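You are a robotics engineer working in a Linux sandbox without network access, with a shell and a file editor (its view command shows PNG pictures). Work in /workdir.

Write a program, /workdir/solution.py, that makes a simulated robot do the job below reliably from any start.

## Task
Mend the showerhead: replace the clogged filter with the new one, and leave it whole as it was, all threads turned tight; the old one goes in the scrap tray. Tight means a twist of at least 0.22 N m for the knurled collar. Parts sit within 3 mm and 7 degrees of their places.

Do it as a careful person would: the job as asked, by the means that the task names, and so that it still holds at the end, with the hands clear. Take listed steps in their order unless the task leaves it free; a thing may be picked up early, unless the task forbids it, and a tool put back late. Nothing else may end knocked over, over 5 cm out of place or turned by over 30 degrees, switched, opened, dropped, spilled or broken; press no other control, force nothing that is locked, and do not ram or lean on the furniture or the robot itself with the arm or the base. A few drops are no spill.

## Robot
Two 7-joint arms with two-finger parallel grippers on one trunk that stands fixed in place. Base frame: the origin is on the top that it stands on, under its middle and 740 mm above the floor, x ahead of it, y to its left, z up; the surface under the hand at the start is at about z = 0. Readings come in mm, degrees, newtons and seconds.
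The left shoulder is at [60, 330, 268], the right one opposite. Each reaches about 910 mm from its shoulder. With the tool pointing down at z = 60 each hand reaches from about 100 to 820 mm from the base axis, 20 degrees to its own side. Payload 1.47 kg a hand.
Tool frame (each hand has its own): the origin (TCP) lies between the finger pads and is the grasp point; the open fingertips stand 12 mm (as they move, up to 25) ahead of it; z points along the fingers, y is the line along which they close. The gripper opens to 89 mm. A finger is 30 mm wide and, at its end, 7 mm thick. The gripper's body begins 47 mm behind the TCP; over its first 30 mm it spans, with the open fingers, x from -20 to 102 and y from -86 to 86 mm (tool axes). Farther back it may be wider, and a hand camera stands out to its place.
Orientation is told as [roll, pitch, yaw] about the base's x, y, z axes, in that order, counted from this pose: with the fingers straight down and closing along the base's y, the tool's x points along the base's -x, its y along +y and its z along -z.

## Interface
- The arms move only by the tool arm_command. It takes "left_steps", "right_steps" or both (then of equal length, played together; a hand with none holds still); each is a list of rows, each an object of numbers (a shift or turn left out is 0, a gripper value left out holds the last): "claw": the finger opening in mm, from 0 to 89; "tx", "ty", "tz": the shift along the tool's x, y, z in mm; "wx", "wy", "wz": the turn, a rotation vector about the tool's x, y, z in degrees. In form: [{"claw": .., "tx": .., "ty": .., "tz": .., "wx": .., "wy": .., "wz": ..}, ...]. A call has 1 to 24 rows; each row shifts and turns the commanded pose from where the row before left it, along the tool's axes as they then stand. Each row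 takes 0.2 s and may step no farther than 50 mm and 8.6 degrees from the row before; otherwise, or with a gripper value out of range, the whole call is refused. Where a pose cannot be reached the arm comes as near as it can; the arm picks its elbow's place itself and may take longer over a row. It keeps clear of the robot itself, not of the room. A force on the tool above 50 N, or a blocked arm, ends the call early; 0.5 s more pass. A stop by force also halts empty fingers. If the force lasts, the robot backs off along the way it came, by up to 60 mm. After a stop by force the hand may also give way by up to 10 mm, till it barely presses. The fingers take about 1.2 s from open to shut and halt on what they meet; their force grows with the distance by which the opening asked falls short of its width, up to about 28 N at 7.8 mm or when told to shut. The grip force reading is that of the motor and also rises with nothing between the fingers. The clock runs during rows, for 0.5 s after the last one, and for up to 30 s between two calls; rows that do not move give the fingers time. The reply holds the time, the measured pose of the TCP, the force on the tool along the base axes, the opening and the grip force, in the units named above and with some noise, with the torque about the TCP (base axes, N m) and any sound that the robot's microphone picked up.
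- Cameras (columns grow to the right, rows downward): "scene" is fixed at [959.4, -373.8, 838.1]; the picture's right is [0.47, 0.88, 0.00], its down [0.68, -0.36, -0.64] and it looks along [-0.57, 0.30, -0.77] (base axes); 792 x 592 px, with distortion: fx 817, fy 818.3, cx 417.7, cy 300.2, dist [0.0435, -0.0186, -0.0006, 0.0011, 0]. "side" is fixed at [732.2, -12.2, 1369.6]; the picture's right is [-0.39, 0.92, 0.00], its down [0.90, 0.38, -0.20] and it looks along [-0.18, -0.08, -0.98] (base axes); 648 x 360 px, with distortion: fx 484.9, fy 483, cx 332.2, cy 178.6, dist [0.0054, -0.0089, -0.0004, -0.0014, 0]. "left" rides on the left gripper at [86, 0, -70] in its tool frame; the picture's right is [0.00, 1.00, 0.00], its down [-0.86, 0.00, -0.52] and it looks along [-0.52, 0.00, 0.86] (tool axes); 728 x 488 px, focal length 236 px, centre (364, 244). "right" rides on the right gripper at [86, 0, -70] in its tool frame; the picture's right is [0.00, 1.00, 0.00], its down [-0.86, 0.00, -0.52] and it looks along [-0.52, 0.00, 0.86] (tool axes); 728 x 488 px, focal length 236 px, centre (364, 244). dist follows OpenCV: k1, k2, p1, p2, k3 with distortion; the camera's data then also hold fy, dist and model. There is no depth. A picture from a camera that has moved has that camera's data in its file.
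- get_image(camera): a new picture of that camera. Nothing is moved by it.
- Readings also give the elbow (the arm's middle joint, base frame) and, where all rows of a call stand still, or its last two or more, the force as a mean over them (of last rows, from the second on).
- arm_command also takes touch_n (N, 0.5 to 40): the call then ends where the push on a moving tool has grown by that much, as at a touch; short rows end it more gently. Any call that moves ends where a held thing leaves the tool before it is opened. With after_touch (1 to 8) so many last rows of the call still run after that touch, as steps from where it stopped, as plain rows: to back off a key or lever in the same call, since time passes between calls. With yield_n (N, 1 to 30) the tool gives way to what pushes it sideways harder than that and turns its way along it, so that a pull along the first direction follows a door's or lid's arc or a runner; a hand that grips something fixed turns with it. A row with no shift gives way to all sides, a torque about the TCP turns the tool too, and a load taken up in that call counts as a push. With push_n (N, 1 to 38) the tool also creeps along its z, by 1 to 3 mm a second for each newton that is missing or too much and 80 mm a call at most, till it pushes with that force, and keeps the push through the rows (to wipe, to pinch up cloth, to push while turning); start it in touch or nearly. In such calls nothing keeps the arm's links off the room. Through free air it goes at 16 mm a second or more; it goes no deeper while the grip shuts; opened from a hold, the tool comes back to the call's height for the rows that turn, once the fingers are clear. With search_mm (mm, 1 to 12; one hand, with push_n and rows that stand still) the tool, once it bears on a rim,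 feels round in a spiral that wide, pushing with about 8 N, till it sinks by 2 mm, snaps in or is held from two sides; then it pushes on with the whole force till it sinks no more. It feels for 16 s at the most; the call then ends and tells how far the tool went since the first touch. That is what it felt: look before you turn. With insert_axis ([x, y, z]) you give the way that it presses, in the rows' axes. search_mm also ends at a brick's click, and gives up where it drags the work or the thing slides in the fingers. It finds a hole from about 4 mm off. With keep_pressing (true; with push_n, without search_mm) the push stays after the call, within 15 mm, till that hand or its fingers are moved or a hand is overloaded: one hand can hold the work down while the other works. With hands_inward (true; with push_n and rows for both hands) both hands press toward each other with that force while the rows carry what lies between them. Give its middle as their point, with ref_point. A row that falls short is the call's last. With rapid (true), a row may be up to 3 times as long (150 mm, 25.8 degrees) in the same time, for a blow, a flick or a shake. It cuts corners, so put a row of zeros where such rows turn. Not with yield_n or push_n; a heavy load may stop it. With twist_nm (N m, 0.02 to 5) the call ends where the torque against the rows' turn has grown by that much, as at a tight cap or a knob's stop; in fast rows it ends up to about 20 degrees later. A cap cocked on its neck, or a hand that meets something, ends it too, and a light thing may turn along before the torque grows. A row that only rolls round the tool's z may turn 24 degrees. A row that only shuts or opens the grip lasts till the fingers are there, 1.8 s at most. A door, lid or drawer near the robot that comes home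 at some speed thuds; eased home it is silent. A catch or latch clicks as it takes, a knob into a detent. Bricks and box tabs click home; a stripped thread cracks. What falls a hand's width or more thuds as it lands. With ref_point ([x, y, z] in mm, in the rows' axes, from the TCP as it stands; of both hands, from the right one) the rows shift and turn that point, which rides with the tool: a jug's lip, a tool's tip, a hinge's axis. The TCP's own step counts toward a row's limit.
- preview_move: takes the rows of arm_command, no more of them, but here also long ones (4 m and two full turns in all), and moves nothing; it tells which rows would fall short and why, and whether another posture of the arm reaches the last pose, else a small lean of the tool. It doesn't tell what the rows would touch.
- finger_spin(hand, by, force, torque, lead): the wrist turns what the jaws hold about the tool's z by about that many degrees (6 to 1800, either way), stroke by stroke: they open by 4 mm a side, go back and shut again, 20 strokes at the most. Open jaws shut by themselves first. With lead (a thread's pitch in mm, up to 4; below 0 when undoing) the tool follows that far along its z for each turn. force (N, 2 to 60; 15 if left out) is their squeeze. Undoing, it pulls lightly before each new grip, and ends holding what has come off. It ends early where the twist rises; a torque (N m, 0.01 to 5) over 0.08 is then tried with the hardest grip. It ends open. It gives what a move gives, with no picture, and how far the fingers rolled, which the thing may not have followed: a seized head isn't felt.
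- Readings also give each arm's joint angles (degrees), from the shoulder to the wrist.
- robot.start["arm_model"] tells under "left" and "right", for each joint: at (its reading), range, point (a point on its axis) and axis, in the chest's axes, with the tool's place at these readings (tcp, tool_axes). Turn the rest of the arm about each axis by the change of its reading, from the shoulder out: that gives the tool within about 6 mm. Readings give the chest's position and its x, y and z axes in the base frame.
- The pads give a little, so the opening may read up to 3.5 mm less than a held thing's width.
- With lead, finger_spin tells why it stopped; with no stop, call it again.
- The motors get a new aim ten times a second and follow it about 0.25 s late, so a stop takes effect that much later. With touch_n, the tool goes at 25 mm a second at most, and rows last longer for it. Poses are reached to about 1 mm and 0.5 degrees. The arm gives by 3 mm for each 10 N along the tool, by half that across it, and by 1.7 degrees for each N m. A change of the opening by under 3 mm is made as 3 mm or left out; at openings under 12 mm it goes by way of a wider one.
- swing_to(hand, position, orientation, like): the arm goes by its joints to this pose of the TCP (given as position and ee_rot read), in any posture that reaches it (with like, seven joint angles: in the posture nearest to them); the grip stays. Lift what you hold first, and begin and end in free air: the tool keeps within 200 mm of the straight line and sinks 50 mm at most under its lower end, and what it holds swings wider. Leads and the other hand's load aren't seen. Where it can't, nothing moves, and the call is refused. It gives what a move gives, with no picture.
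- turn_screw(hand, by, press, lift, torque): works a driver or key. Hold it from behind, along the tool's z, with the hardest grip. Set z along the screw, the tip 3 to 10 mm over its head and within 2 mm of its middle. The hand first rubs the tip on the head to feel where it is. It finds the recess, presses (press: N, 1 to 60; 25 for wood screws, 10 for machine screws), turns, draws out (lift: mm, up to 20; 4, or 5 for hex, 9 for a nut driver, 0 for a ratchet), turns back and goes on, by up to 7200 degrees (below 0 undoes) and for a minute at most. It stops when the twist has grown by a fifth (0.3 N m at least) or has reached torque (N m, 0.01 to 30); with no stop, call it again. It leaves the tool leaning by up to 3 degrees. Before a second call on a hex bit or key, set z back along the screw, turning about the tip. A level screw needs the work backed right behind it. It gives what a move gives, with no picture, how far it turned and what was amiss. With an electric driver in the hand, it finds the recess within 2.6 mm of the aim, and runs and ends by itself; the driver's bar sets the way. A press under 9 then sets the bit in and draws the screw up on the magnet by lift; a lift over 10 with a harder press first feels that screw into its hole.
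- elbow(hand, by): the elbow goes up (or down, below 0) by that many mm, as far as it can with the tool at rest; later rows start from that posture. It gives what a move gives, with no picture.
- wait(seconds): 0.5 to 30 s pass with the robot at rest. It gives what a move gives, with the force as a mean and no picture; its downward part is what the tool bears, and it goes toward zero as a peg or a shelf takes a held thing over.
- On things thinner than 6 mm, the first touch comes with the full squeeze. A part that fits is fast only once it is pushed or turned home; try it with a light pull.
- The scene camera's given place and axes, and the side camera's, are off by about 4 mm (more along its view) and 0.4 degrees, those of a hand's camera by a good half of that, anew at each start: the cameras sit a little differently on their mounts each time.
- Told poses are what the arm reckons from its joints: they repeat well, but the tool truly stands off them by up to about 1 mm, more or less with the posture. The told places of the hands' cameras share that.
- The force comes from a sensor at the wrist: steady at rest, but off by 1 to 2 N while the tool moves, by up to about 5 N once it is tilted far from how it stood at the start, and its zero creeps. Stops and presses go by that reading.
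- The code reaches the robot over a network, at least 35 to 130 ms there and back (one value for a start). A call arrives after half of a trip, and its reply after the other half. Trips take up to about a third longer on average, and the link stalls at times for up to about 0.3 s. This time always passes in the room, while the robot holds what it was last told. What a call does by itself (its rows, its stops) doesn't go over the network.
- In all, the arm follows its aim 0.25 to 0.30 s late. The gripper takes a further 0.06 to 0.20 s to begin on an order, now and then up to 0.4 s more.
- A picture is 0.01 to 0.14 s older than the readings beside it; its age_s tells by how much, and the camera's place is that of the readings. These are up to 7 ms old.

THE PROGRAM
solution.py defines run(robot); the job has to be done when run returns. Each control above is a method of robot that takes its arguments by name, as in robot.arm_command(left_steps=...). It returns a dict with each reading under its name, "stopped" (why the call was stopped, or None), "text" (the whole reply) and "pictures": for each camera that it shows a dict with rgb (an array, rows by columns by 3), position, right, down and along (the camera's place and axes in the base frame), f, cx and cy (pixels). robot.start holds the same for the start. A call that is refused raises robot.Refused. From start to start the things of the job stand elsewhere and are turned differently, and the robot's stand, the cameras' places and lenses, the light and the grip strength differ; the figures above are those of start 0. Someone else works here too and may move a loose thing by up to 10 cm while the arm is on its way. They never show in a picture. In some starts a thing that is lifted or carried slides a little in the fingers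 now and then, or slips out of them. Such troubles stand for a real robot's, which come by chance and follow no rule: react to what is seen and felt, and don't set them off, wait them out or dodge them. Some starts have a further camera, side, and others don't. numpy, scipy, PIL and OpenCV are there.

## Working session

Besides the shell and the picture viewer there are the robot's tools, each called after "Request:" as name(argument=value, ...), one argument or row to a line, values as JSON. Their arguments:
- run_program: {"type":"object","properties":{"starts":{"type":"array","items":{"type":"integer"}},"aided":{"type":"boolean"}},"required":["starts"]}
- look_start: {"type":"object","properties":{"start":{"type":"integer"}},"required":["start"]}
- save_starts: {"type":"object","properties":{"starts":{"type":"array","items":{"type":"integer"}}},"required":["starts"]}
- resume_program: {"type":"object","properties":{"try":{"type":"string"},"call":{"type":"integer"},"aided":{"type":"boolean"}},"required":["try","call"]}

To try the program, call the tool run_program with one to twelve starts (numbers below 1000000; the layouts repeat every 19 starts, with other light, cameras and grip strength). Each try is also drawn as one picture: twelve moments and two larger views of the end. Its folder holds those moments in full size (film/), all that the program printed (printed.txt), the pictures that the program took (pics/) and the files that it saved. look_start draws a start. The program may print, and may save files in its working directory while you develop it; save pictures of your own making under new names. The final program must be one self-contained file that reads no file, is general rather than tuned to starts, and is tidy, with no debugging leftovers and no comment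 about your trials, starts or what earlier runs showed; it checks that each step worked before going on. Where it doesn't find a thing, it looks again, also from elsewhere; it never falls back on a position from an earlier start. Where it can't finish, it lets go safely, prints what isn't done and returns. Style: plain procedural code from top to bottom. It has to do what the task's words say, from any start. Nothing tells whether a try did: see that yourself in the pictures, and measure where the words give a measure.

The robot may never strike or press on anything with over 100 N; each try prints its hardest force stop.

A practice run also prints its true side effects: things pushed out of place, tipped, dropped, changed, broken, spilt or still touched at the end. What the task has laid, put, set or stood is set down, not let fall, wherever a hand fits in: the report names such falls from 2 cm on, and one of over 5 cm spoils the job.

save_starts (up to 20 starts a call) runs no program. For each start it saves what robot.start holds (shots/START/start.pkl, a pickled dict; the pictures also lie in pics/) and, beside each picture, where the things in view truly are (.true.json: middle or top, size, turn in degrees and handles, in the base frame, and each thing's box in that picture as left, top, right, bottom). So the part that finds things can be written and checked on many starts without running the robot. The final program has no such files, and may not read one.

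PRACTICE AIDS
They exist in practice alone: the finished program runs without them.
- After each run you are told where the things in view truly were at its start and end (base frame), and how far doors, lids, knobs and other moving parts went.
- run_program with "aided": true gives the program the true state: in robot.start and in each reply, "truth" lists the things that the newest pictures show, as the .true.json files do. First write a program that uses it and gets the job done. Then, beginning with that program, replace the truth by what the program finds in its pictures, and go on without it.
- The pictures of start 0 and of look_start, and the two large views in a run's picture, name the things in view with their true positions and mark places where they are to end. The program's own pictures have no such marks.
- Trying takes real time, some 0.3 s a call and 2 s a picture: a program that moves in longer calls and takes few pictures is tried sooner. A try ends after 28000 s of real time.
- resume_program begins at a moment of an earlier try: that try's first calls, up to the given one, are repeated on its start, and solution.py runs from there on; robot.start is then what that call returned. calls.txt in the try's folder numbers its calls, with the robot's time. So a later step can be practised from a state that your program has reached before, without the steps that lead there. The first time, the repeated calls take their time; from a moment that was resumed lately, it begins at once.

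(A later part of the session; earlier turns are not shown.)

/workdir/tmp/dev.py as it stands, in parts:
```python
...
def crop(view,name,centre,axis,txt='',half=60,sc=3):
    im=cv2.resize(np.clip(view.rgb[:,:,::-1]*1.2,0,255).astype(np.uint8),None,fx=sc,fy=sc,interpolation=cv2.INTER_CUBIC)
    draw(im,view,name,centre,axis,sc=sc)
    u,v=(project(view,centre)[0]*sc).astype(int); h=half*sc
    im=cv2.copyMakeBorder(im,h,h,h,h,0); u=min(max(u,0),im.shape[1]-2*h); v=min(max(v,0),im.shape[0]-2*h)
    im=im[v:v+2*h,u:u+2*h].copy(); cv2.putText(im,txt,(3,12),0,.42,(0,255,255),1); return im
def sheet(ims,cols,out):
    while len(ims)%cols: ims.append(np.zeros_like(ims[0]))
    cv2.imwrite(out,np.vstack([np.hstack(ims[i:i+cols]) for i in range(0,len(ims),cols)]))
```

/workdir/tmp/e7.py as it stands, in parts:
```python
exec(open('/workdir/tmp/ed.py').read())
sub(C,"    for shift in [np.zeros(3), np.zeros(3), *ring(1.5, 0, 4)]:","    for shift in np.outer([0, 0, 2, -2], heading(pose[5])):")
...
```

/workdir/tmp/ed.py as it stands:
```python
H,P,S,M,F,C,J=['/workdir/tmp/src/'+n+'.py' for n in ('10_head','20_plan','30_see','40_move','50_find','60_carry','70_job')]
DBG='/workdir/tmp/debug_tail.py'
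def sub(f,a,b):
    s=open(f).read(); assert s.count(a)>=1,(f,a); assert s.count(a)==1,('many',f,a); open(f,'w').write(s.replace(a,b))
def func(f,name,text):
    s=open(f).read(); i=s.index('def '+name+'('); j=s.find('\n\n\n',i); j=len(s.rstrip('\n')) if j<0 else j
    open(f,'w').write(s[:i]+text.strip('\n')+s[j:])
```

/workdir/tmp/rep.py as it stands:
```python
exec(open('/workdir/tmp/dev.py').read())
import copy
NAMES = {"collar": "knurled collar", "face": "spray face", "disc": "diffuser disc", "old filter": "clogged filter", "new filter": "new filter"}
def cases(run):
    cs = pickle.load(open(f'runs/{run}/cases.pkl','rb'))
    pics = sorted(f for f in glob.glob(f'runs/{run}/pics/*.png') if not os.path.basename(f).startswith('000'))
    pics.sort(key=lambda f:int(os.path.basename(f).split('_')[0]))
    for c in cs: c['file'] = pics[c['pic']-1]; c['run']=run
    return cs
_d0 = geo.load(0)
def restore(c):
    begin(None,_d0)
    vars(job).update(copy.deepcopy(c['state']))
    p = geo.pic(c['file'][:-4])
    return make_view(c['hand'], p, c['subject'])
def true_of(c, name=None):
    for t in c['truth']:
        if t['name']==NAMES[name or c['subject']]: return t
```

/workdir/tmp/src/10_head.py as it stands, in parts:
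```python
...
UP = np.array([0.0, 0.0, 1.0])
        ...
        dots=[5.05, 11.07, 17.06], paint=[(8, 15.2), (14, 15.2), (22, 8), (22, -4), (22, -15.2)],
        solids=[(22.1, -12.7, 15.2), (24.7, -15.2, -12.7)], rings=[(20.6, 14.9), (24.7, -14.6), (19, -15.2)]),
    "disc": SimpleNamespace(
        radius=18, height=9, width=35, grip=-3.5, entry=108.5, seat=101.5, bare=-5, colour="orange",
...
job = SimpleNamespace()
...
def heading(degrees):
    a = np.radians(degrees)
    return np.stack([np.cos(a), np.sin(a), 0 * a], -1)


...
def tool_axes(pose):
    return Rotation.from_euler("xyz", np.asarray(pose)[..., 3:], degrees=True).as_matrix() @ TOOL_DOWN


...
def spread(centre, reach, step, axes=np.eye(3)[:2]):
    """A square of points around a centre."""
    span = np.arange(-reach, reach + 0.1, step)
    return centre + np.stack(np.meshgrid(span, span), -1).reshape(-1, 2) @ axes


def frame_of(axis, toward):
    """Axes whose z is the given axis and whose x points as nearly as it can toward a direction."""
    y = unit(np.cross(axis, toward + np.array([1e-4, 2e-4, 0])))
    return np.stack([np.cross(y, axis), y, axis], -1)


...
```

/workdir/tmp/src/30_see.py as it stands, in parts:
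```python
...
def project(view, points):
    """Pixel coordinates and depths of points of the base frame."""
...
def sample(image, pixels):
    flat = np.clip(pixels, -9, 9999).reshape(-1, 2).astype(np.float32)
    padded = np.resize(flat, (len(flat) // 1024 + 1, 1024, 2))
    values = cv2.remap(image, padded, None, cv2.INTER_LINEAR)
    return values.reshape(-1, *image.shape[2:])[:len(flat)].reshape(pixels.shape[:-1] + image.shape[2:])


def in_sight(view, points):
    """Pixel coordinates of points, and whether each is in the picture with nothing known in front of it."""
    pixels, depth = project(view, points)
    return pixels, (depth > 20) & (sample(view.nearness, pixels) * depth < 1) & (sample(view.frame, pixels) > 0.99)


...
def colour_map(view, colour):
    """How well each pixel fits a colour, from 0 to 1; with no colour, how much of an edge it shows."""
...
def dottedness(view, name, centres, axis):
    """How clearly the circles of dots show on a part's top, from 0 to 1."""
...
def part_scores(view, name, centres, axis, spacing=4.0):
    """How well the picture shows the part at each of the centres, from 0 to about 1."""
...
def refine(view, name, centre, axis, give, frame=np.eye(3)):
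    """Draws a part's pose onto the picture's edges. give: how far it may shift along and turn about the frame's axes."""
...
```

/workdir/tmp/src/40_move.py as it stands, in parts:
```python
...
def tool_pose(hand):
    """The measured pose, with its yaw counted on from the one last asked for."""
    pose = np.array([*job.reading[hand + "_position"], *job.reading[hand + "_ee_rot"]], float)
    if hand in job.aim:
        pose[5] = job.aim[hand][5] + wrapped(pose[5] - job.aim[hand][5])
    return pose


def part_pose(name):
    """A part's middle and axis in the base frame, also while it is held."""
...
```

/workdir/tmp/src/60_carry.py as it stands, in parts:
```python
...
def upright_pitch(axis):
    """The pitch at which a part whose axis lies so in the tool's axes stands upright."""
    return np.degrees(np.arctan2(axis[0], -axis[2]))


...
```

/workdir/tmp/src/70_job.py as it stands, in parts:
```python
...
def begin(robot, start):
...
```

```bash
cd /workdir; cut -c1-200 runs/022_start4/printed.txt | head -120; ls runs/022_start4 runs/022_start4/pics | head -80
```

```text
== [c0 p0 t0] survey [] cpu 1
   travel [c4 p0 t13] left [260.0, 230.0, 420.0, 0.0, 0.0, -137.0] off [-0.2, 0.1, 0.4, 0.1, 0.1, -0.1] j [-48.0, -61.0, 27.0, 118.0, 27.0, 117.0, 22.0] elb 274
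   travel [c7 p0 t19] right [310.0, -80.0, 340.0, 0.0, 0.0, -174.0] off [0.2, 0.4, -0.2, 0.0, 0.1, -0.1] j [20.0, -26.0, 19.0, 122.0, 8.0, 83.0, 31.0] elb 51
   head [230.0, 47.5, 0.0] tray [162.0, -106.0, 105.0] leaflet [492.5, 48.8, 273.8] ['scene', 'right', 'left', 'side']
== [c11 p4 t19] search ['new filter'] cpu 11
   spot [c15 p8 t19] new filter 0.43 ([190.0, 243.0, 30.0], [0.0, 0.0, 1.0])
== [c15 p8 t19] choose_hand [] cpu 14
   hand right [100. 220.] [80.0, 280.0]
== [c15 p8 t19] calibrate [] cpu 16
   travel [c18 p8 t36] right [230.0, 48.0, 160.0, 0.0, 0.0, 80.0] off [-0.1, 0.4, 0.2, 0.1, 0.0, -0.1] j [-0.0, -12.0, 64.0, 134.0, 14.0, 52.0, 155.0] elb 58
      move [c21 p9 t40] False [226.9, 48.4, 119.7, 0.1, 0.0, -280.1] goal [226.8, 49.1, 120.0, 0.0, 0.0, 80.0] F [0.0, 0.0, 0.1] T [0.0, 0.0, 0.0] w 76.0 
      move [c24 p10 t44] False [226.8, 48.9, 120.4, 0.2, 0.0, -213.3] goal [226.8, 48.8, 120.0, 0.0, 0.0, 146.7] F [0.2, 0.1, -0.5] T [-0.01, 0.02, 0.0] w 76.0 
      move [c27 p11 t48] False [226.9, 51.2, 119.9, -0.2, -0.2, -146.7] goal [226.8, 51.3, 120.0, 0.0, 0.0, 213.3] F [-0.3, 0.3, -0.1] T [-0.05, -0.04, 0.0] w 76.0 
      move [c30 p12 t52] False [225.2, 52.1, 120.2, 0.0, 0.0, -79.9] goal [225.0, 52.5, 120.0, 0.0, 0.0, 280.0] F [0.0, 0.1, -0.2] T [-0.02, 0.0, 0.0] w 76.0 
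   head [225.0, 50.2, 0.0] error [85.06, 1.86, -70.18] [0.86, 0.86, 0.84, 0.85, 0.83] TRUE [225.0, 50.0, 96.0] tilt 0 yaw -90.0
== [c33 p13 t55] bring ['collar', 'table'] cpu 19
   travel [c37 p13 t63] right [225.0, 50.0, 148.0, 0.0, 0.0, 100.0] off [0.5, -0.4, 0.2, 0.0, -0.1, 0.0] j [-23.0, -44.0, 80.0, 132.0, 49.0, 67.0, 109.0] elb 216
      move [c38 p13 t66] False [224.9, 50.2, 92.7, -0.1, 0.2, -260.0] goal [225.0, 50.2, 92.9, 0.0, 0.0, 100.0] F [0.1, 0.1, -0.1] T [-0.01, 0.01, 0.0] w 68.0 
      move [c63 p13 t145] True [224.6, 50.0, 98.7, 0.2, 0.2, -139.6] goal [225.0, 50.2, 108.3, 0.0, 0.0, 220.0] F [-1.9, -1.2, 2.6] T [0.2, 0.22, -0.03] w 56.0 
      move [c67 p13 t156] True [224.6, 50.0, 99.0, 0.1, -0.2, -139.9] goal [225.0, 50.2, 108.9, 0.0, 0.0, 220.0] F [-0.4, -2.1, 1.8] T [0.34, 0.47, -0.04] w 56.0 
      move [c71 p13 t168] False [224.8, 50.1, 109.4, 0.1, 0.1, -139.8] goal [225.0, 50.2, 108.9, 0.0, 0.0, 220.0] F [0.2, -0.4, -0.3] T [0.06, 0.03, 0.0] w 56.0 
   make_way left [360.0, 430.0, 420.0, 0.0, 0.0, 250.0]
   travel [c77 p13 t177] right [297.0, 146.0, 99.0, 0.0, 0.0, 220.0] off [0.3, 0.2, -0.6, 0.0, -0.1, 0.0] j [16.0, 33.0, 53.0, 111.0, -32.0, 53.0, 45.0] elb 110
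   grip  [c79 p14 t178] collar [0.75, 0.74] in hand [0.4, -0.0, 14.5] 0.0 change [0.4, -0.0, 0.6] -> [297.8, 146.6, 83.9] TRUE [297.0, 146.0, 83.0] tilt 0 yaw 25.0
      move [c81 p14 t184] True [297.3, 146.4, 25.3, 0.0, -0.1, -140.0] goal [297.0, 146.2, 14.1, 0.0, 0.0, 220.0] F [0.3, 0.1, 0.2] T [0.0, -0.03, 0.0] w 56.0 [297.5, 146.6, 10.8]
   sight [c84 p15 t186] collar right [0.74] table [297.4, 146.4, 10.4] [0.0, 0.01, 1.0] TRUE [297.0, 146.0, 10.0] tilt 0 yaw 25.0
== [c85 p15 t189] bring ['face', 'table'] cpu 23
   travel [c89 p15 t195] right [225.0, 50.0, 156.0, 0.0, 0.0, 160.0] off [-0.6, -0.1, -0.2, -0.1, 0.1, -0.1] j [54.0, -5.0, 13.0, 136.0, 1.0, 49.0, 86.0] elb 6
   sight [c91 p16 t196] face right [0.95] head [223.2, 49.6, 96.2] [0.01, 0.0, 1.0] TRUE [223.0, 50.0, 96.0] tilt 0 yaw -90.0
      move [c93 p16 t200] False [223.0, 49.4, 115.6, -0.2, 0.2, -200.2] goal [223.2, 49.6, 116.2, 0.0, 0.0, 160.0] F [0.2, -0.1, -0.1] T [0.02, 0.02, 0.0] w 63.2 
   travel [c97 p16 t208] right [297.0, -46.0, 110.0, 0.0, 0.0, -200.0] off [0.1, -0.3, -0.1, -0.1, 0.0, 0.1] j [45.0, -8.0, 5.0, 147.0, 0.0, 40.0, 70.0] elb 4
   grip  [c99 p17 t208] face [0.83, 0.86] in hand [-3.7, -0.0, 23.0] 3.0 change [-3.8, -0.0, 3.7] -> [293.6, -44.7, 86.6] TRUE [297.0, -46.0, 90.0] tilt 1 yaw -90.0
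Trouble: the face has slid in the fingers.
   travel [c102 p17 t213] right [299.0, -47.0, 113.0, 0.0, 3.0, -200.0] off [-0.2, 0.2, 0.2, -0.1, -0.0, 0.1] j [45.0, -9.0, 6.0, 148.0, -3.0, 40.0, 73.0] elb 5
   grip  [c104 p18 t214] face [0.88, 0.88] in hand [-3.9, -0.0, 23.2] 3.0 change [-0.2, 0.0, 0.2] -> [296.5, -45.3, 90.3] TRUE [300.0, -47.0, 94.0] tilt 3 yaw -90.0
Trouble: something lies on the place.
   travel [c106 p18 t222] right [108.0, 145.0, 114.0, 0.0, 3.0, -200.0] off [0.5, 0.2, -0.4, -0.1, -0.0, 0.0] j [62.0, 12.0, 24.0, 124.0, -10.0, 47.0, 113.0] elb 23
   grip  [c108 p19 t223] face [0.86, 0.86] in hand [-3.9, -0.0, 23.1] 3.0 change [0.0, -0.0, -0.1] -> [105.9, 146.8, 90.0] TRUE [109.0, 145.0, 93.0] tilt 3 yaw -91.0
Trouble: something lies on the place.
   travel [c111 p19 t231] right [300.0, -119.0, 113.0, 0.0, 3.0, -200.0] off [-0.5, 0.2, 0.1, 0.0, -0.0, 0.0] j [45.0, -20.0, -2.0, 158.0, -5.0, 41.0, 67.0] elb 3
   grip  [c113 p20 t232] face [0.91, 0.91] in hand [-3.7, -0.0, 22.9] 3.0 change [0.2, -0.0, -0.1] -> [296.2, -117.7, 90.3] TRUE [300.0, -119.0, 93.0] tilt 3 yaw -91.0
Trouble: something lies on the place.
      preview: right hand would fall short: row 21, 22, 23, 24 (row 21: the arm would meet the other arm; short by 10.0 mm and 3.0 degrees; another posture of the arm reaches the last pose)
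      preview: right hand would fall short: row 21, 22, 23, 24 (row 21: the arm would meet the other arm; short by 19.0 mm and 6.0 degrees; another posture of the arm reaches the last pose)
      preview: right hand would fall short: row 20, 21, 22, 23, 24 (row 20: the arm would meet the other arm; short by 14.0 mm and 4.0 degrees; another posture of the arm reaches the last pose)
      preview: right hand would fall short: row 17, 18, 19, 20, 21, 22, 23, 24 (row 17: the arm would meet the other arm; short by 8.0 mm and 3.0 degrees; another posture of the arm reaches the last p
Trouble: the right hand finds no way to [ 33. 149. 113.   0.   3. -80.].
   travel [c119 p20 t241] right [34.0, 148.0, 113.0, 0.0, 3.0, -120.0] off [0.6, 0.2, -0.4, -0.1, 0.0, -0.2] j [73.0, 10.0, 21.0, 127.0, -8.0, 42.0, 40.0] elb 17
   grip  [c121 p21 t242] face [0.8, 0.8] in hand [-3.6, 0.0, 22.9] 3.0 change [0.1, 0.1, -0.0] -> [34.0, 146.9, 89.4] TRUE [36.0, 150.0, 93.0] tilt 3 yaw -11.0
Trouble: something lies on the place.
      preview: right hand would fall short: row 1, 2, 3, 4, 5, 6, 7, 8, 9, 10, 11, 12, 13, 14, 15, 16, 17, 18, 19, 20, 21, 22, 23, 24 (row 1: the arm would meet the other arm; short by 6.0 mm and 1.0 
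      preview: right hand would fall short: row 1, 2, 3, 4, 5, 6, 7, 8, 9, 10, 11, 12, 14, 15, 16, 17, 18, 19, 20, 21, 22, 23, 24 (row 1: the arm would meet the other arm; short by 7.0 mm and 1.0 degr
      preview: right hand would fall short: row 1, 2, 3, 4, 5, 6, 7, 8, 9, 10, 11, 12, 13, 14, 15, 16, 17, 18, 19, 20, 21, 22, 23, 24 (row 1: the arm would meet the other arm; short by 6.0 mm and 0.0 
      preview: right hand would fall short: row 1, 2, 3, 4, 5, 6, 7, 8, 9, 10, 11, 12, 13, 14, 15, 16, 17, 18, 19, 20, 21 (row 1: the arm would meet the other arm; short by 6.0 mm and 1.0 degrees; ano
Trouble: the right hand finds no way to [ 299.  267.  113.    0.    3. -160.].
   travel [c128 p21 t251] right [323.0, -191.0, 113.0, 0.0, 3.0, -200.0] off [-0.2, -0.1, 0.2, -0.1, 0.1, 0.0] j [36.0, -25.0, -8.0, 162.0, -8.0, 41.0, 56.0] elb 16
   grip  [c130 p22 t252] face [0.91, 0.91] in hand [-3.7, -0.0, 23.0] 3.0 change [-0.1, -0.0, 0.1] -> [320.5, -189.7, 90.5] TRUE [324.0, -191.0, 94.0] tilt 3 yaw -90.0
Trouble: something lies on the place.
   travel [c132 p22 t260] right [299.0, 265.0, 113.0, 0.0, 3.0, -220.0] off [0.5, 0.3, -0.7, -0.1, 0.0, -0.1] j [61.0, 42.0, 11.0, 77.0, -12.0, 63.0, 116.0] elb 21
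   grip  [c134 p23 t261] face [0.82, 0.81] in hand [-3.4, -0.1, 22.6] 3.0 change [0.3, -0.1, -0.4] -> [298.1, 266.4, 89.6] TRUE [300.0, 264.0, 93.0] tilt 3 yaw -111.0
Trouble: something lies on the place.
   travel [c138 p23 t271] right [345.0, -264.0, 113.0, 0.0, 3.0, -260.0] off [0.3, 0.2, 0.8, 0.1, 0.2, 0.0] j [28.0, -25.0, -14.0, 160.0, -13.0, 45.0, 105.0] elb 30
   grip  [c140 p24 t272] face [0.85, 0.85] in hand [-3.9, 0.3, 23.0] 3.0 change [-0.4, 0.4, 0.4] -> [345.0, -261.3, 91.2] TRUE [346.0, -265.0, 94.0] tilt 3 yaw -151.0
Trouble: something lies on the place.
   travel [c143 p24 t284] right [175.0, 168.0, 113.0, 0.0, 3.0, -320.0] off [0.4, -0.2, 0.3, -0.1, 0.1, -0.1] j [100.0, 19.0, -26.0, 114.0, 13.0, 52.0, -152.0] elb 36
   grip  [c145 p25 t286] face [0.82, 0.82] in hand [-4.0, 0.4, 23.3] 3.0 change [-0.2, 0.1, 0.3] -> [177.6, 170.0, 90.7] TRUE [175.0, 167.0, 94.0] tilt 3 yaw 149.0
Trouble: something lies on the place.
   travel [c148 p25 t295] right [415.0, -284.0, 114.0, 0.0, 3.0, -40.0] off [-0.4, -0.7, -0.1, 0.0, -0.1, 0.0] j [64.0, -18.0, -58.0, 147.0, -18.0, 46.0, -119.0] elb 79
   grip  [c150 p26 t296] face [0.86, 0.86] in hand [-3.6, 0.3, 22.9] 3.0 change [0.4, -0.1, -0.4] -> [416.1, -286.4, 90.5] TRUE [413.0, -284.0, 94.0] tilt 3 yaw 69.0
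Trouble: something lies on the place.
   travel [c153 p26 t302] right [488.0, -307.0, 113.0, 0.0, 3.0, -80.0] off [0.0, 0.3, -0.3, 0.1, -0.1, 0.0] j [55.0, 4.0, -53.0, 135.0, 9.0, 43.0, -105.0] elb 16
   grip  [c155 p27 t304] face [0.8, 0.79] in hand [-3.5, -0.1, 22.7] 3.0 change [0.1, -0.4, -0.2] -> [488.5, -309.0, 89.8] TRUE [488.0, -306.0, 93.0] tilt 3 yaw 29.0
Trouble: something lies on the place.
   travel [c158 p27 t312] right [346.0, 28.0, 113.0, 0.0, 3.0, -120.0] off [0.1, 0.4, 0.2, -0.2, -0.1, -0.1] j [70.0, 6.0, -18.0, 131.0, 4.0, 40.0, -12.0] elb 9
   grip  [c160 p28 t313] face [0.73, 0.73] in hand [-3.5, -0.1, 22.9] 3.0 change [0.0, 0.1, 0.2] -> [345.4, 26.7, 90.5] TRUE [347.0, 30.0, 94.0] tilt 3 yaw -11.0
Trouble: something lies on the place.
   make_way left [610.0, 580.0, 340.0, 0.0, 0.0, 234.0]
      preview: right hand would fall short: row 17, 18, 19, 20, 21, 22, 23, 24 (row 17: the arm would meet the other arm; short by 4.0 mm and 0.0 degrees; no clear posture reaches the last pose from h
      preview: right hand would fall short: row 17, 18, 19, 20, 21, 22, 23, 24 (row 17: the arm would meet the other arm; short by 10.0 mm and 2.0 degrees; no clear posture reaches the last pose from 
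      preview: right hand would fall short: row 20, 21, 22, 23, 24 (row 20: the arm would meet the other arm; short by 18.0 mm and 1.0 degrees; no clear posture reaches the last pose from here; it doe
      preview: right hand would fall short: row 16, 17, 18, 19, 20, 21, 22, 23, 24 (row 16: the arm would meet the other arm; short by 7.0 mm and 1.0 degrees; no clear posture reaches the last pose fr
Trouble: the right hand finds no way to [  11.  219.  113.    0.    3. -160.].
Stopped, as the right hand finds no way to [  11.  219.  113.    0.    3. -160.]. Not done: taking the spray face off; taking the diffuser disc off; putting the clogged filter in the scrap tray; putti
== [c166 p28 t320] bring ['face', 'table'] cpu 58
      preview: right hand would fall short: row 17, 18, 19, 20, 21, 22, 23, 24 (row 17: the arm would meet the other arm; short by 3.0 mm and 1.0 degrees; another posture of the arm reaches the last p
      preview: right hand would fall short: row 15, 16, 17, 18, 19, 20, 21, 22, 23, 24 (row 15: the arm would meet the other arm; short by 8.0 mm and 3.0 degrees; another posture of the arm reaches th
      preview: right hand would fall short: row 17, 18, 19, 20, 21, 22, 23, 24 (row 17: the arm would meet the other arm; short by 12.0 mm and 4.0 degrees; another posture of the arm reaches the last 
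      preview: right hand would fall short: row 15, 16, 17, 18, 19, 20, 21, 22, 23, 24 (row 15: the arm would meet the other arm; short by 12.0 mm and 4.0 degrees; another posture of the arm reaches t
Trouble: the right hand finds no way to [ -16.  216.  113.    0.    3. -300.].
      preview: right hand would fall short: row 17, 18, 19, 20, 21, 22, 23, 24 (row 17: the arm would meet the other arm; short by 3.0 mm and 1.0 degrees; another posture of the arm reaches the last p
      preview: right hand would fall short: row 15, 16, 17, 18, 19, 20, 21, 22, 23, 24 (row 15: the arm would meet the other arm; short by 8.0 mm and 3.0 degrees; another posture of the arm reaches th
      preview: right hand would fall short: row 17, 18, 19, 20, 21, 22, 23, 24 (row 17: the arm would meet the other arm; short by 12.0 mm and 4.0 degrees; another posture of the arm reaches the last 
      preview: right hand would fall short: row 15, 16, 17, 18, 19, 20, 21, 22, 23, 24 (row 15: the arm would meet the other arm; short by 12.0 mm and 4.0 degrees; another posture of the arm reaches t
Trouble: the right hand finds no way to [ -16.  216.  113.    0.    3. -300.].
      preview: right hand would fall short: row 17, 18, 19, 20, 21, 22, 23, 24 (row 17: the arm would meet the other arm; short by 3.0 mm and 1.0 degrees; another posture of the arm reaches the last p
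      preview: right hand would fall short: row 15, 16, 17, 18, 19, 20, 21, 22, 23, 24 (row 15: the arm would meet the other arm; short by 8.0 mm and 3.0 degrees; another posture of the arm reaches th
      preview: right hand would fall short: row 17, 18, 19, 20, 21, 22, 23, 24 (row 17: the arm would meet the other arm; short by 12.0 mm and 4.0 degrees; another posture of the arm reaches the last 
      preview: right hand would fall short: row 15, 16, 17, 18, 19, 20, 21, 22, 23, 24 (row 15: the arm would meet the other arm; short by 12.0 mm and 4.0 degrees; another posture of the arm reaches t
Trouble: the right hand finds no way to [ -16.  216.  113.    0.    3. -300.].
      move [c179 p28 t327] True [346.5, 28.9, 35.9, -0.3, 2.9, -120.4] goal [346.4, 28.5, 0.0, -0.1, 3.0, -120.2] F [0.0, -0.4, -0.4] T [0.07, -0.01, 0.01] w 43.5 
== [c179 p28 t327] get_clear [] cpu 61
   travel [c183 p28 t334] right [410.0, 70.0, 340.0, 0.0, 0.0, -174.0] off [0.5, -0.1, 0.4, 0.0, 0.0, 0.1] j [70.0, 12.0, -25.0, 85.0, 5.0, 84.0, 39.0] elb 18
END [c183 p28 t334] cpu 61
runs/022_start4:
calls.txt
cases.pkl
film
film.png
pics
printed.txt
solution.py

runs/022_start4/pics:
000_left.json
000_left.png
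000_right.json
000_right.png
000_scene.json
000_scene.png
000_side.json
000_side.png
011_scene.json
011_scene.png
012_right.json
012_right.png
013_left.json
013_left.png
014_side.json
014_side.png
015_scene.json
015_scene.png
016_right.json
016_right.png
017_left.json
017_left.png
018_side.json
018_side.png
025_right.json
025_right.png
028_right.json
028_right.png
032_right.json
032_right.png
036_right.json
036_right.png
039_right.json
039_right.png
102_right.json
102_right.png
107_right.json
107_right.png
115_right.json
115_right.png
124_right.json
124_right.png
130_right.json
130_right.png
135_right.json
135_right.png
140_right.json
140_right.png
149_right.json
149_right.png
159_right.json
159_right.png
163_right.json
163_right.png
170_right.json
170_right.png
176_right.json
176_right.png
182_right.json
182_right.png
187_right.json
187_right.png
193_right.json
193_right.png
```

```bash
cd /workdir; cat > tmp/t_place.py <<'E'
exec(open('tmp/rep.py').read())
cs=[c for c in cases('022_start4') if c['subject']=='face' and c['state']['parts']['face'].where=='hand']
ims=[]
for c in cs[:4]:
    v=restore(c); p=job.parts['face']; centre,axis=part_pose('face')
    t=true_of(c)
    im=np.clip(v.rgb[:,:,::-1],0,255).astype(np.uint8).copy()
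    floor=centre*[1,1,0]
    px,seen=in_sight(v,spread(floor,32,4)); m=sample(colour_map(v,'mat'),px)
    for (u,w),s,mm in zip(px,seen,m):
        if s: im[int(w),int(u)]=(0,0,255) if mm<0.15 else (0,255,0)
    print(((m<0.15)&seen).mean(), seen.mean(), (np.array(t['centre'])-v.tcp)@v.tool, p.centre)
    ims.append(cv2.resize(im[150:400,240:490],None,fx=2,fy=2,interpolation=cv2.INTER_NEAREST))
sheet(ims,2,'tmp/a.png')
E
python3 tmp/t_place.py
```

```text
0.14878892733564014 1.0 [-0.13036909 -0.02903459 19.70082982] [ 0.03941095 -0.         19.3589862 ]
0.21107266435986158 1.0 [ 0.11191102  0.33369644 19.73442581] [-3.71936577 -0.04786854 23.02584964]
0.22837370242214533 1.0 [-0.26782671  0.54180395 20.21784135] [-3.87803818e+00 -7.33485048e-03  2.31976102e+01]
0.21453287197231835 1.0 [ 0.41748433 -0.15674336 20.45611857] [-3.85322237e+00 -1.72972518e-02  2.30524843e+01]
```

View /workdir/tmp/a.png

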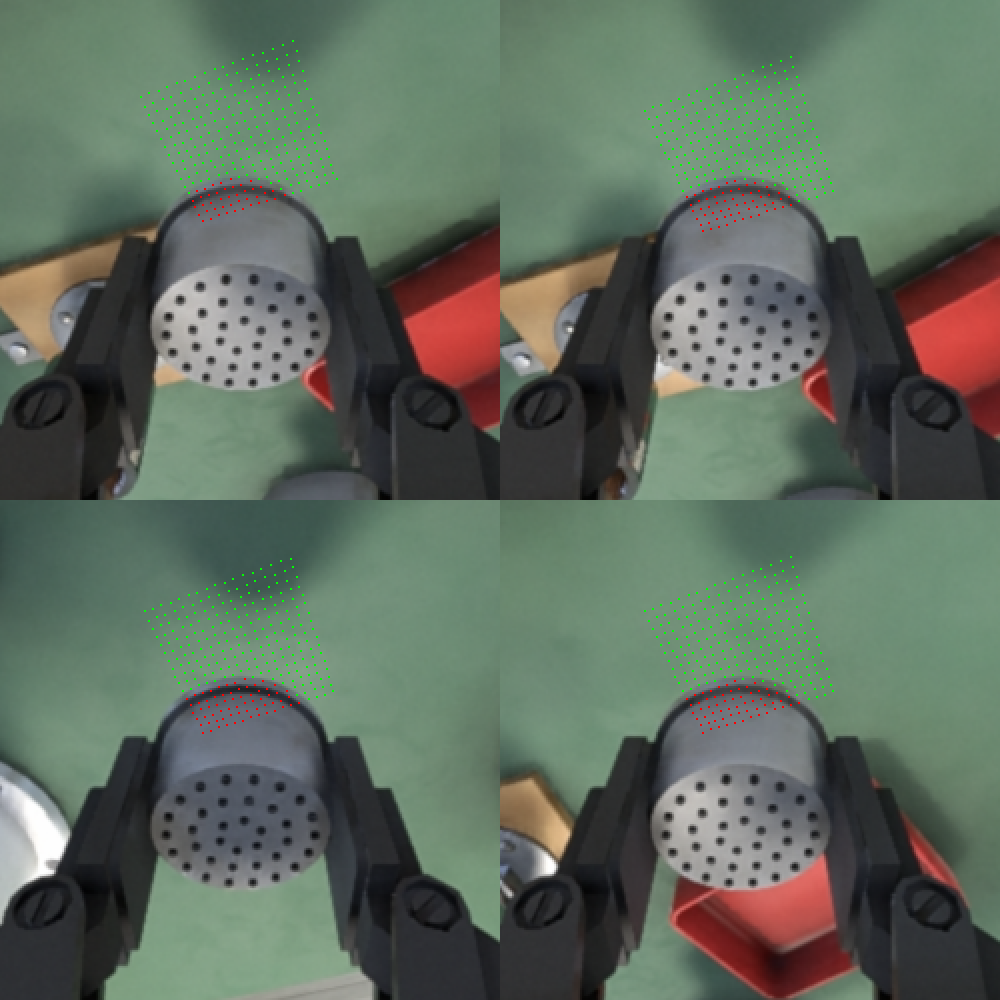

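```bash
cd /workdir; cat tmp/t_grip.py tmp/t_slide.py; cat > tmp/t_place.py <<'E'
exec(open('tmp/rep.py').read())
cs=[c for c in cases('022_start4') if c['subject']=='face' and c['state']['parts']['face'].where=='hand']
ims=[]
c=cs[0]
v=restore(c); p=job.parts['face']
for cen,pit in ((p.centre,0),(np.array([-3.7,0,23.0]),3)):
    ax=np.array([np.sin(np.radians(pit)),0,-np.cos(np.radians(pit))])
    C,A=v.tcp+v.tool@cen,v.tool@ax
    print(part_scores(v,'face',C[None],A,2), dottedness(v,'face',C[None],A))
    C,A=refine(v,'face',C,A,np.array((3,2,3,.1,5,.1)),v.tool)
    print((C-v.tcp)@v.tool, upright_pitch(A@v.tool), part_scores(v,'face',C[None],A,2), dottedness(v,'face',C[None],A))
    ims.append(crop(v,'face',C,A,half=65,sc=6))
sheet(ims,2,'tmp/a.png')
E
python3 tmp/t_place.py
```

```text
exec(open('/workdir/tmp/rep.py').read())
ims=[]
_bf=best_fit; sc=[]
def best_fit(*a,**k):
    r=_bf(*a,**k); sc.append(round(float(r[0]),2)); return r
for run in sys.argv[1:]:
    for c in cases(run):
        n=c['subject']
        if c['state']['parts'][n].where!='hand': continue
        v=restore(c); sc.clear(); t0=time.time()
        ok=check_grip(n,v); ce,ax=part_pose(n); t=true_of(c)
        err=(ce-t['centre']); tilt=angle_between(ax,UP)
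        bad=np.linalg.norm(err)>2.2 or abs(tilt-t['tilt'])>3 or not ok
        print(run,c['pic'],n,ok,sc,err.round(1),round(tilt,1),t['tilt'],round(time.time()-t0,1),'BAD' if bad else '')
        if bad or sc[0]<0.6: ims.append(crop(v,n,ce,ax,f"{run[-7:]} {c['pic']} {sc}",half=70,sc=3))
if ims: sheet(ims[:12],3,'tmp/a.png')
exec(open('/workdir/tmp/rep.py').read())
rng=np.random.default_rng(1)
_bf=best_fit; sc=[]
def best_fit(*a,**k):
    r=_bf(*a,**k); sc.append(round(float(r[0]),2)); return r
tot=bad=0
for run in sys.argv[1:]:
    for c in cases(run):
        n=c['subject']
        if c['state']['parts'][n].where!='hand': continue
        v=restore(c); t=true_of(c); part=job.parts[n]
        if np.linalg.norm(part_pose(n)[0]-t['centre'])>3 or t['tilt']>3: continue
        check_grip(n,v); c0,a0=part.centre.copy(),part.axis.copy()
        out=[]
        for k in range(4):
            d=np.array([rng.normal()*2,0,-rng.uniform(0,9)]); ang=rng.normal()*8*(k%2)
            R=Rotation.from_euler('y',ang,degrees=True); piv=np.array([0,0,15.])
            part.centre=piv+R.apply(c0-piv)+d; part.axis=R.apply(a0); sc.clear()
            ok=check_grip(n,v); e=part.centre-c0; ea=angle_between(part.axis,a0); tot+=1
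            if np.linalg.norm(e)>1.5 or ea>2.5: bad+=1; out.append(f"d{d[[0,2]].round(1)} a{ang:.0f} {sc} e{e[[0,2]].round(1)} {ea:.1f}")
        print(run,c['pic'],n,out)
print(bad,tot)
[0.83233701] [1.]
[ 1.53379855e-01 -9.94931487e-03  2.00667810e+01] 0.3054763873054269 [0.82935907] [1.]
[0.89104277] [1.]
[-3.86969356 -0.03822314 23.20293612] 3.0168068524582656 [0.88809218] [1.]
```

View /workdir/tmp/a.png

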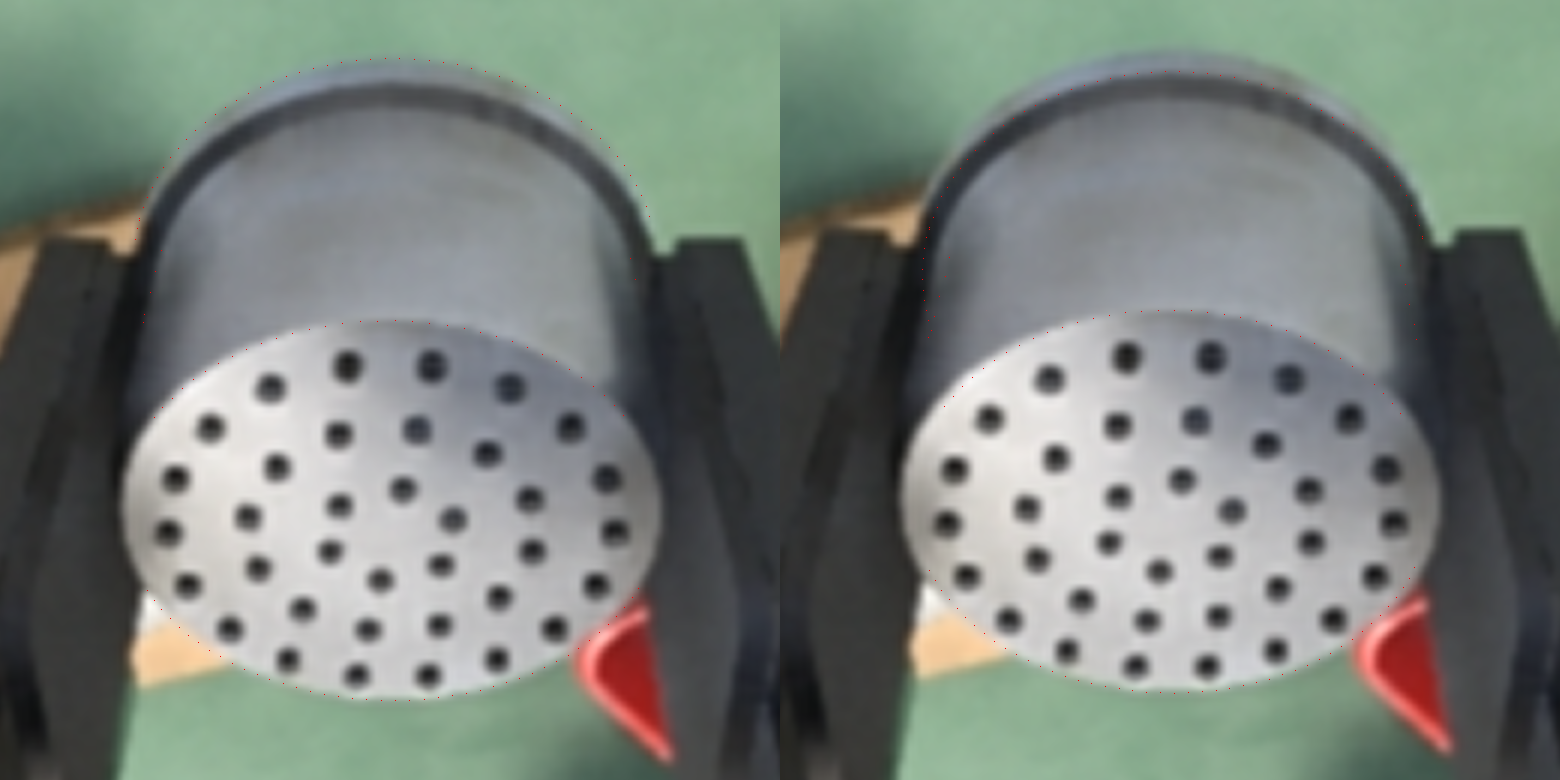

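```bash
cd /workdir; cat > tmp/t_real.py <<'E'
exec(open('tmp/rep.py').read())
for run in sorted(os.listdir('runs')):
    if not os.path.exists(f'runs/{run}/cases.pkl'): continue
    for c in cases(run):
        n=c['subject']; p=c['state']['parts'][n]
        if p.where!='hand': continue
        begin(None,_d0); vars(job).update(copy.deepcopy(c['state']))
        t=true_of(c)
        if t is None: print(run,c['pic'],n,'none'); continue
        pose=tool_pose(p.hand); loc=(np.array(t['centre'])-pose[:3])@tool_axes(pose)
        print(run,c['pic'],n,'true',loc.round(1),'tilt',t['tilt'],'thought',p.centre.round(1),'pitch',pose[4].round(1), 'w',job.reading[p.hand+'_width'])
E
python3 tmp/t_real.py | awk '{print}' | head -120
```

```text
021_start0 14 collar true [ 1.8  0.6 15.2] tilt 0 thought [ 0.   0.  13.9] pitch 0.1 w 55.9
021_start0 17 face true [ 0.3 -0.6 19.4] tilt 0 thought [-0.1 -0.  19.9] pitch -0.1 w 43.7
021_start0 20 disc true [ 0.1 -0.9 20.6] tilt 0 thought [ 0.2  0.  20.5] pitch 0.4 w 35.1
021_start0 23 old filter true [ 1.   0.1 33.5] tilt 0 thought [-0.2 -0.  33.5] pitch 0.2 w 34.1
021_start0 26 old filter true [ 0.3 -0.6 34.2] tilt 4 thought [-7.7  0.1 45.9] pitch -4.3 w 34.1
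021_start0 32 new filter true [ 0.7 -0.3 33.5] tilt 0 thought [-0.4  0.  33.8] pitch -0.1 w 33.5
021_start0 33 new filter true [ 0.8 -0.8 34.4] tilt 24 thought [-0.3 -0.7 57.6] pitch 23.7 w 33.5
021_start0 34 new filter true [ 0.6 -0.5 34.1] tilt 1 thought [-2.6 -0.3 38. ] pitch -1.3 w 33.5
021_start0 35 new filter true [ 0.3 -0.3 36.4] tilt 22 thought [-0.4 -0.7 58.2] pitch 23.6 w 33.3
021_start0 36 new filter true [-1.  -0.1 36.5] tilt 1 thought [-1.1 -0.  36.7] pitch 1.2 w 33.3
021_start0 40 disc true [-1.   0.1 20.8] tilt 0 thought [-0.4  0.  21.2] pitch 0.3 w 35.1
021_start0 45 face true [ 4.1 -0.5 23.1] tilt 0 thought [ 4.2  0.  23. ] pitch -14.9 w 43.7
021_start0 46 face true [ 4.7  0.1 23.2] tilt 0 thought [ 4.2  0.  23. ] pitch -14.9 w 43.7
021_start0 50 face true [ 0.3  0.4 20.2] tilt 0 thought [ 0.3  0.  20. ] pitch -0.1 w 43.7
021_start0 55 collar true [-1.5  0.7 13.9] tilt 0 thought [-0.4  0.  13.6] pitch 0.7 w 58.0
021_start2 14 collar true [ 0.3 -0.1 14.3] tilt 0 thought [ 0.   0.  13.9] pitch 0.0 w 57.7
021_start2 17 face true [ 0.3 -0.7 19.8] tilt 0 thought [ 0.2 -0.  19.5] pitch -0.2 w 44.0
021_start2 20 disc true [-0.6 -0.5 21. ] tilt 0 thought [-0.4 -0.  20.6] pitch 0.1 w 36.1
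021_start2 23 old filter true [ 0.6  0.2 33.5] tilt 0 thought [ 0.1  0.  33.1] pitch 0.0 w 33.9
021_start2 29 new filter true [ 0.9 -0.6 34.2] tilt 0 thought [-0.2  0.  33.9] pitch -0.2 w 33.6
021_start2 30 new filter true [ 0.9 -0.8 34.1] tilt 0 thought [-0.2  0.  33.9] pitch -0.2 w 33.6
021_start2 34 new filter true [-0.4 -0.7 34.3] tilt 0 thought [-0.9  0.  33.5] pitch 0.5 w 33.6
021_start2 35 new filter true [ 0.2 -1.  34.1] tilt 0 thought [-0.9  0.  33.5] pitch 0.5 w 33.6
021_start2 36 new filter true [-0.5 -0.5 34.1] tilt 0 thought [-0.6 -0.1 33.5] pitch 0.5 w 33.6
021_start2 37 new filter true [ 0.3 -0.4 34.1] tilt 0 thought [-0.6 -0.1 33.5] pitch 0.4 w 33.6
021_start2 41 new filter true [ 0.  -0.3 34.4] tilt 0 thought [-0.4  0.  33.9] pitch 0.2 w 33.9
021_start2 42 new filter true [ 0.4 -1.  34.6] tilt 24 thought [-0.  -1.3 56.8] pitch 23.7 w 33.9
021_start2 43 new filter true [-1.  -0.3 34.9] tilt 2 thought [-0.7  0.  33.9] pitch -0.7 w 33.6
021_start2 47 disc true [ 0.3  1.  20.8] tilt 0 thought [ 0.6  0.  21.4] pitch 0.2 w 36.1
021_start2 52 face true [ 0.1  0.4 20. ] tilt 0 thought [-0.   0.  19.9] pitch -0.1 w 44.0
021_start2 57 collar true [-0.5  1.  15. ] tilt 0 thought [-0.1 -0.  14.1] pitch 0.3 w 57.7
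022_start1 14 collar true [-0.2  0.1 13.7] tilt 0 thought [ 0.   0.  13.9] pitch 0.0 w 57.5
022_start3 14 collar true [ 0.5  0.4 14.1] tilt 0 thought [ 0.   0.  13.9] pitch 0.3 w 57.7
022_start3 17 face true [ 0.5 -0.2 20.1] tilt 0 thought [-0.2  0.  19.8] pitch 0.0 w 44.0
022_start3 20 disc true [-0.1 -0.2 21.6] tilt 0 thought [ 0.1 -0.  21.4] pitch 0.2 w 35.9
022_start3 23 old filter true [ 1.4  0.5 34.1] tilt 0 thought [ 0.3  0.  33.6] pitch 0.1 w 34.0
022_start3 34 new filter true [ 1.5  0.3 34.5] tilt 0 thought [ 0.3  0.  33.7] pitch -0.3 w 34.0
022_start3 38 disc true [ 0.7 -0.2 20.7] tilt 1 thought [ 0.2  0.  20.6] pitch 1.0 w 35.9
022_start3 43 face true [ 1.2  0.2 19.9] tilt 0 thought [ 0.7  0.  19.8] pitch 0.3 w 44.0
022_start3 48 collar true [ 0.   0.5 14.5] tilt 0 thought [ 0.3  0.  13.7] pitch 0.1 w 57.7
022_start4 14 collar true [-0.7 -0.1 15.4] tilt 0 thought [ 0.   0.  13.9] pitch -0.2 w 56.0
022_start4 17 face true [-0.1  0.  19.7] tilt 1 thought [ 0.  -0.  19.4] pitch 0.5 w 43.5
022_start4 18 face true [ 0.2  0.3 19.7] tilt 3 thought [-3.7 -0.  23. ] pitch 2.9 w 43.5
022_start4 19 face true [-0.2  0.6 20.2] tilt 3 thought [-3.9 -0.  23.2] pitch 3.0 w 43.5
022_start4 20 face true [ 0.5 -0.1 20.5] tilt 3 thought [-3.9 -0.  23.1] pitch 3.0 w 43.5
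022_start4 21 face true [ 0.2  0.2 19.5] tilt 3 thought [-3.7 -0.  22.9] pitch 3.0 w 43.5
022_start4 22 face true [ 0.2 -0.  19.7] tilt 3 thought [-3.6  0.  22.9] pitch 3.2 w 43.5
022_start4 23 face true [-0.2  0.5 19.4] tilt 3 thought [-3.7 -0.  23. ] pitch 3.1 w 43.5
022_start4 24 face true [ 0.1 -0.  20.4] tilt 3 thought [-3.4 -0.1 22.6] pitch 3.4 w 43.5
022_start4 25 face true [ 0.  -0.3 20.2] tilt 3 thought [-3.9  0.3 23. ] pitch 3.2 w 43.5
022_start4 26 face true [ 0.4  0.1 19.6] tilt 3 thought [-4.   0.4 23.3] pitch 2.9 w 43.5
022_start4 27 face true [-0.3 -0.  19.6] tilt 3 thought [-3.6  0.3 22.9] pitch 3.0 w 43.5
022_start4 28 face true [ 0.4 -0.3 19.6] tilt 3 thought [-3.5 -0.1 22.7] pitch 2.9 w 43.5
022_start5 14 collar true [ 1.5  1.1 14.5] tilt 1 thought [ 0.   0.  13.9] pitch 0.3 w 57.7
022_start5 17 face true [ 1.9 -0.5 20.1] tilt 0 thought [-0.1  0.  19.9] pitch 0.1 w 44.1
022_start5 20 disc true [ 0.8  0.2 20.8] tilt 0 thought [-0.   0.  20.7] pitch 0.4 w 36.0
022_start5 23 old filter true [ 1.5  0.2 35.9] tilt 0 thought [ 0.4  0.  33.3] pitch -0.4 w 33.6
022_start5 29 new filter true [10.3  0.8 36. ] tilt 0 thought [ 8.3  0.  36.6] pitch -15.4 w 33.6
022_start5 33 disc true [ 0.9 -0.2 21.6] tilt 1 thought [-0.   0.  21.1] pitch 0.9 w 36.0
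022_start5 38 face true [ 0.2 -0.3 20.8] tilt 0 thought [-0.1  0.  20.4] pitch 0.1 w 44.1
022_start5 43 collar true [-0.   0.4 15.2] tilt 1 thought [-0.2  0.  14.2] pitch 0.8 w 57.7
022_start6 14 collar true [ 0.6 -0.3 14. ] tilt 0 thought [ 0.   0.  13.9] pitch 0.0 w 57.9
022_start6 17 face true [-0.3 -0.3 19.2] tilt 1 thought [-0.3 -0.  19.6] pitch -0.3 w 44.0
022_start6 20 disc true [-0.4 -0.6 21.1] tilt 0 thought [ 0.4  0.  21.3] pitch -0.1 w 36.0
022_start6 26 old filter true [ 0.9 -0.3 33.3] tilt 0 thought [ 0.3 -0.  33.2] pitch 0.1 w 33.9
022_start7 14 collar true [-0.   0.2 14.4] tilt 0 thought [ 0.   0.  13.9] pitch 0.1 w 58.0
022_start7 17 face true [ 0.8  0.2 19.9] tilt 0 thought [ 0.1 -0.  19.7] pitch -0.1 w 44.0
022_start7 20 disc true [-0.1  0.1 20.5] tilt 1 thought [ 0.1  0.  20.4] pitch 0.8 w 36.0
022_start7 23 old filter true [ 0.6 -0.2 33.8] tilt 0 thought [-0.6  0.  33.4] pitch 0.0 w 34.0
022_start7 29 new filter true [ 0.   0.4 33.4] tilt 0 thought [-0.8 -0.  33.2] pitch 0.0 w 33.6
022_start7 33 disc true [ 0.   0.6 20.9] tilt 1 thought [-0.2  0.  20.7] pitch 0.9 w 36.0
022_start7 38 face true [ 0.5  0.5 20.6] tilt 0 thought [ 0.1  0.  20.3] pitch 0.0 w 44.0
022_start7 43 collar true [-0.   0.5 14.3] tilt 0 thought [ 0.4  0.  14.2] pitch 0.1 w 58.0
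```

```bash
cd /workdir; python3 - <<'E'
exec(open('/workdir/tmp/ed.py').read())
sub(H,'''        solids=[(22.1, -12.7, 15.2), (24.7, -15.2, -12.7)], rings=[(20.6, 14.9), (24.7, -14.6), (19, -15.2)]),''',
'''        solids=[(22.1, -12.7, 15.2), (24.7, -15.2, -12.7)],
        rings=[(20.6, 14.9), (24.5, -12.4), (24.7, -14.6), (19, -15.2)]),''')
E
cat > tmp/t_place.py <<'E'
exec(open('tmp/rep.py').read())
ims=[]
for run in ('022_start4','022_start5','022_start7','021_start2','022_start3','022_start6'):
    cs=[c for c in cases(run) if c['subject']=='face' and c['state']['parts']['face'].where=='hand']
    c=cs[0]
    v=restore(c); p=job.parts['face']
    C,A=v.tcp+v.tool@p.centre,v.tool@p.axis
    C,A=refine(v,'face',C,A,np.array((3,2,3,.1,.1,.1)),v.tool)
    print(((C-v.tcp)@v.tool).round(2), p.centre.round(2), part_scores(v,'face',C[None],A,2))
    # radial profile of edges along the near side, as height at radius 24.5
    fr=frame_of(A,v.eye-C)
    zs=np.arange(-18,-6,0.25); out=[]
    for z in zs:
        pts=(24.6*heading(np.arange(-30,31,3.0))+z*UP)@fr.T+C
        out.append(sample(v.rgb,project(v,pts)[0]).mean(0))
    out=np.array(out); g=np.linalg.norm(out[2:]-out[:-2],axis=1)
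    print([(zs[i+1],int(g[i])) for i in range(1,len(g)-1) if g[i]>=g[i-1] and g[i]>g[i+1] and g[i]>4])
    ims.append(crop(v,'face',C,A,half=65,sc=4))
sheet(ims,3,'tmp/a.png')
E
python3 tmp/t_place.py
```

```text
[-0.000e+00 -1.000e-02  2.017e+01] [ 0.04 -0.   19.36] [0.86947916]
[(np.float64(-15.0), 5), (np.float64(-10.75), 21)]
[ 0.98 -0.13 19.29] [-0.06  0.   19.85] [0.80820231]
[(np.float64(-15.0), 7)]
[ 7.800e-01 -1.000e-02  1.923e+01] [ 0.13 -0.   19.67] [0.76441452]
[(np.float64(-14.75), 9)]
[-0.25 -0.1  19.96] [ 0.16 -0.   19.47] [0.79785441]
[(np.float64(-15.5), 6), (np.float64(-11.25), 4)]
[-3.900e-01 -2.000e-02  2.014e+01] [-0.18  0.   19.83] [0.78022905]
[(np.float64(-10.75), 5)]
[-0.08  0.06 19.8 ] [-0.3  -0.   19.56] [0.8591925]
[(np.float64(-14.75), 8), (np.float64(-10.75), 5), (np.float64(-7.0), 10)]
```

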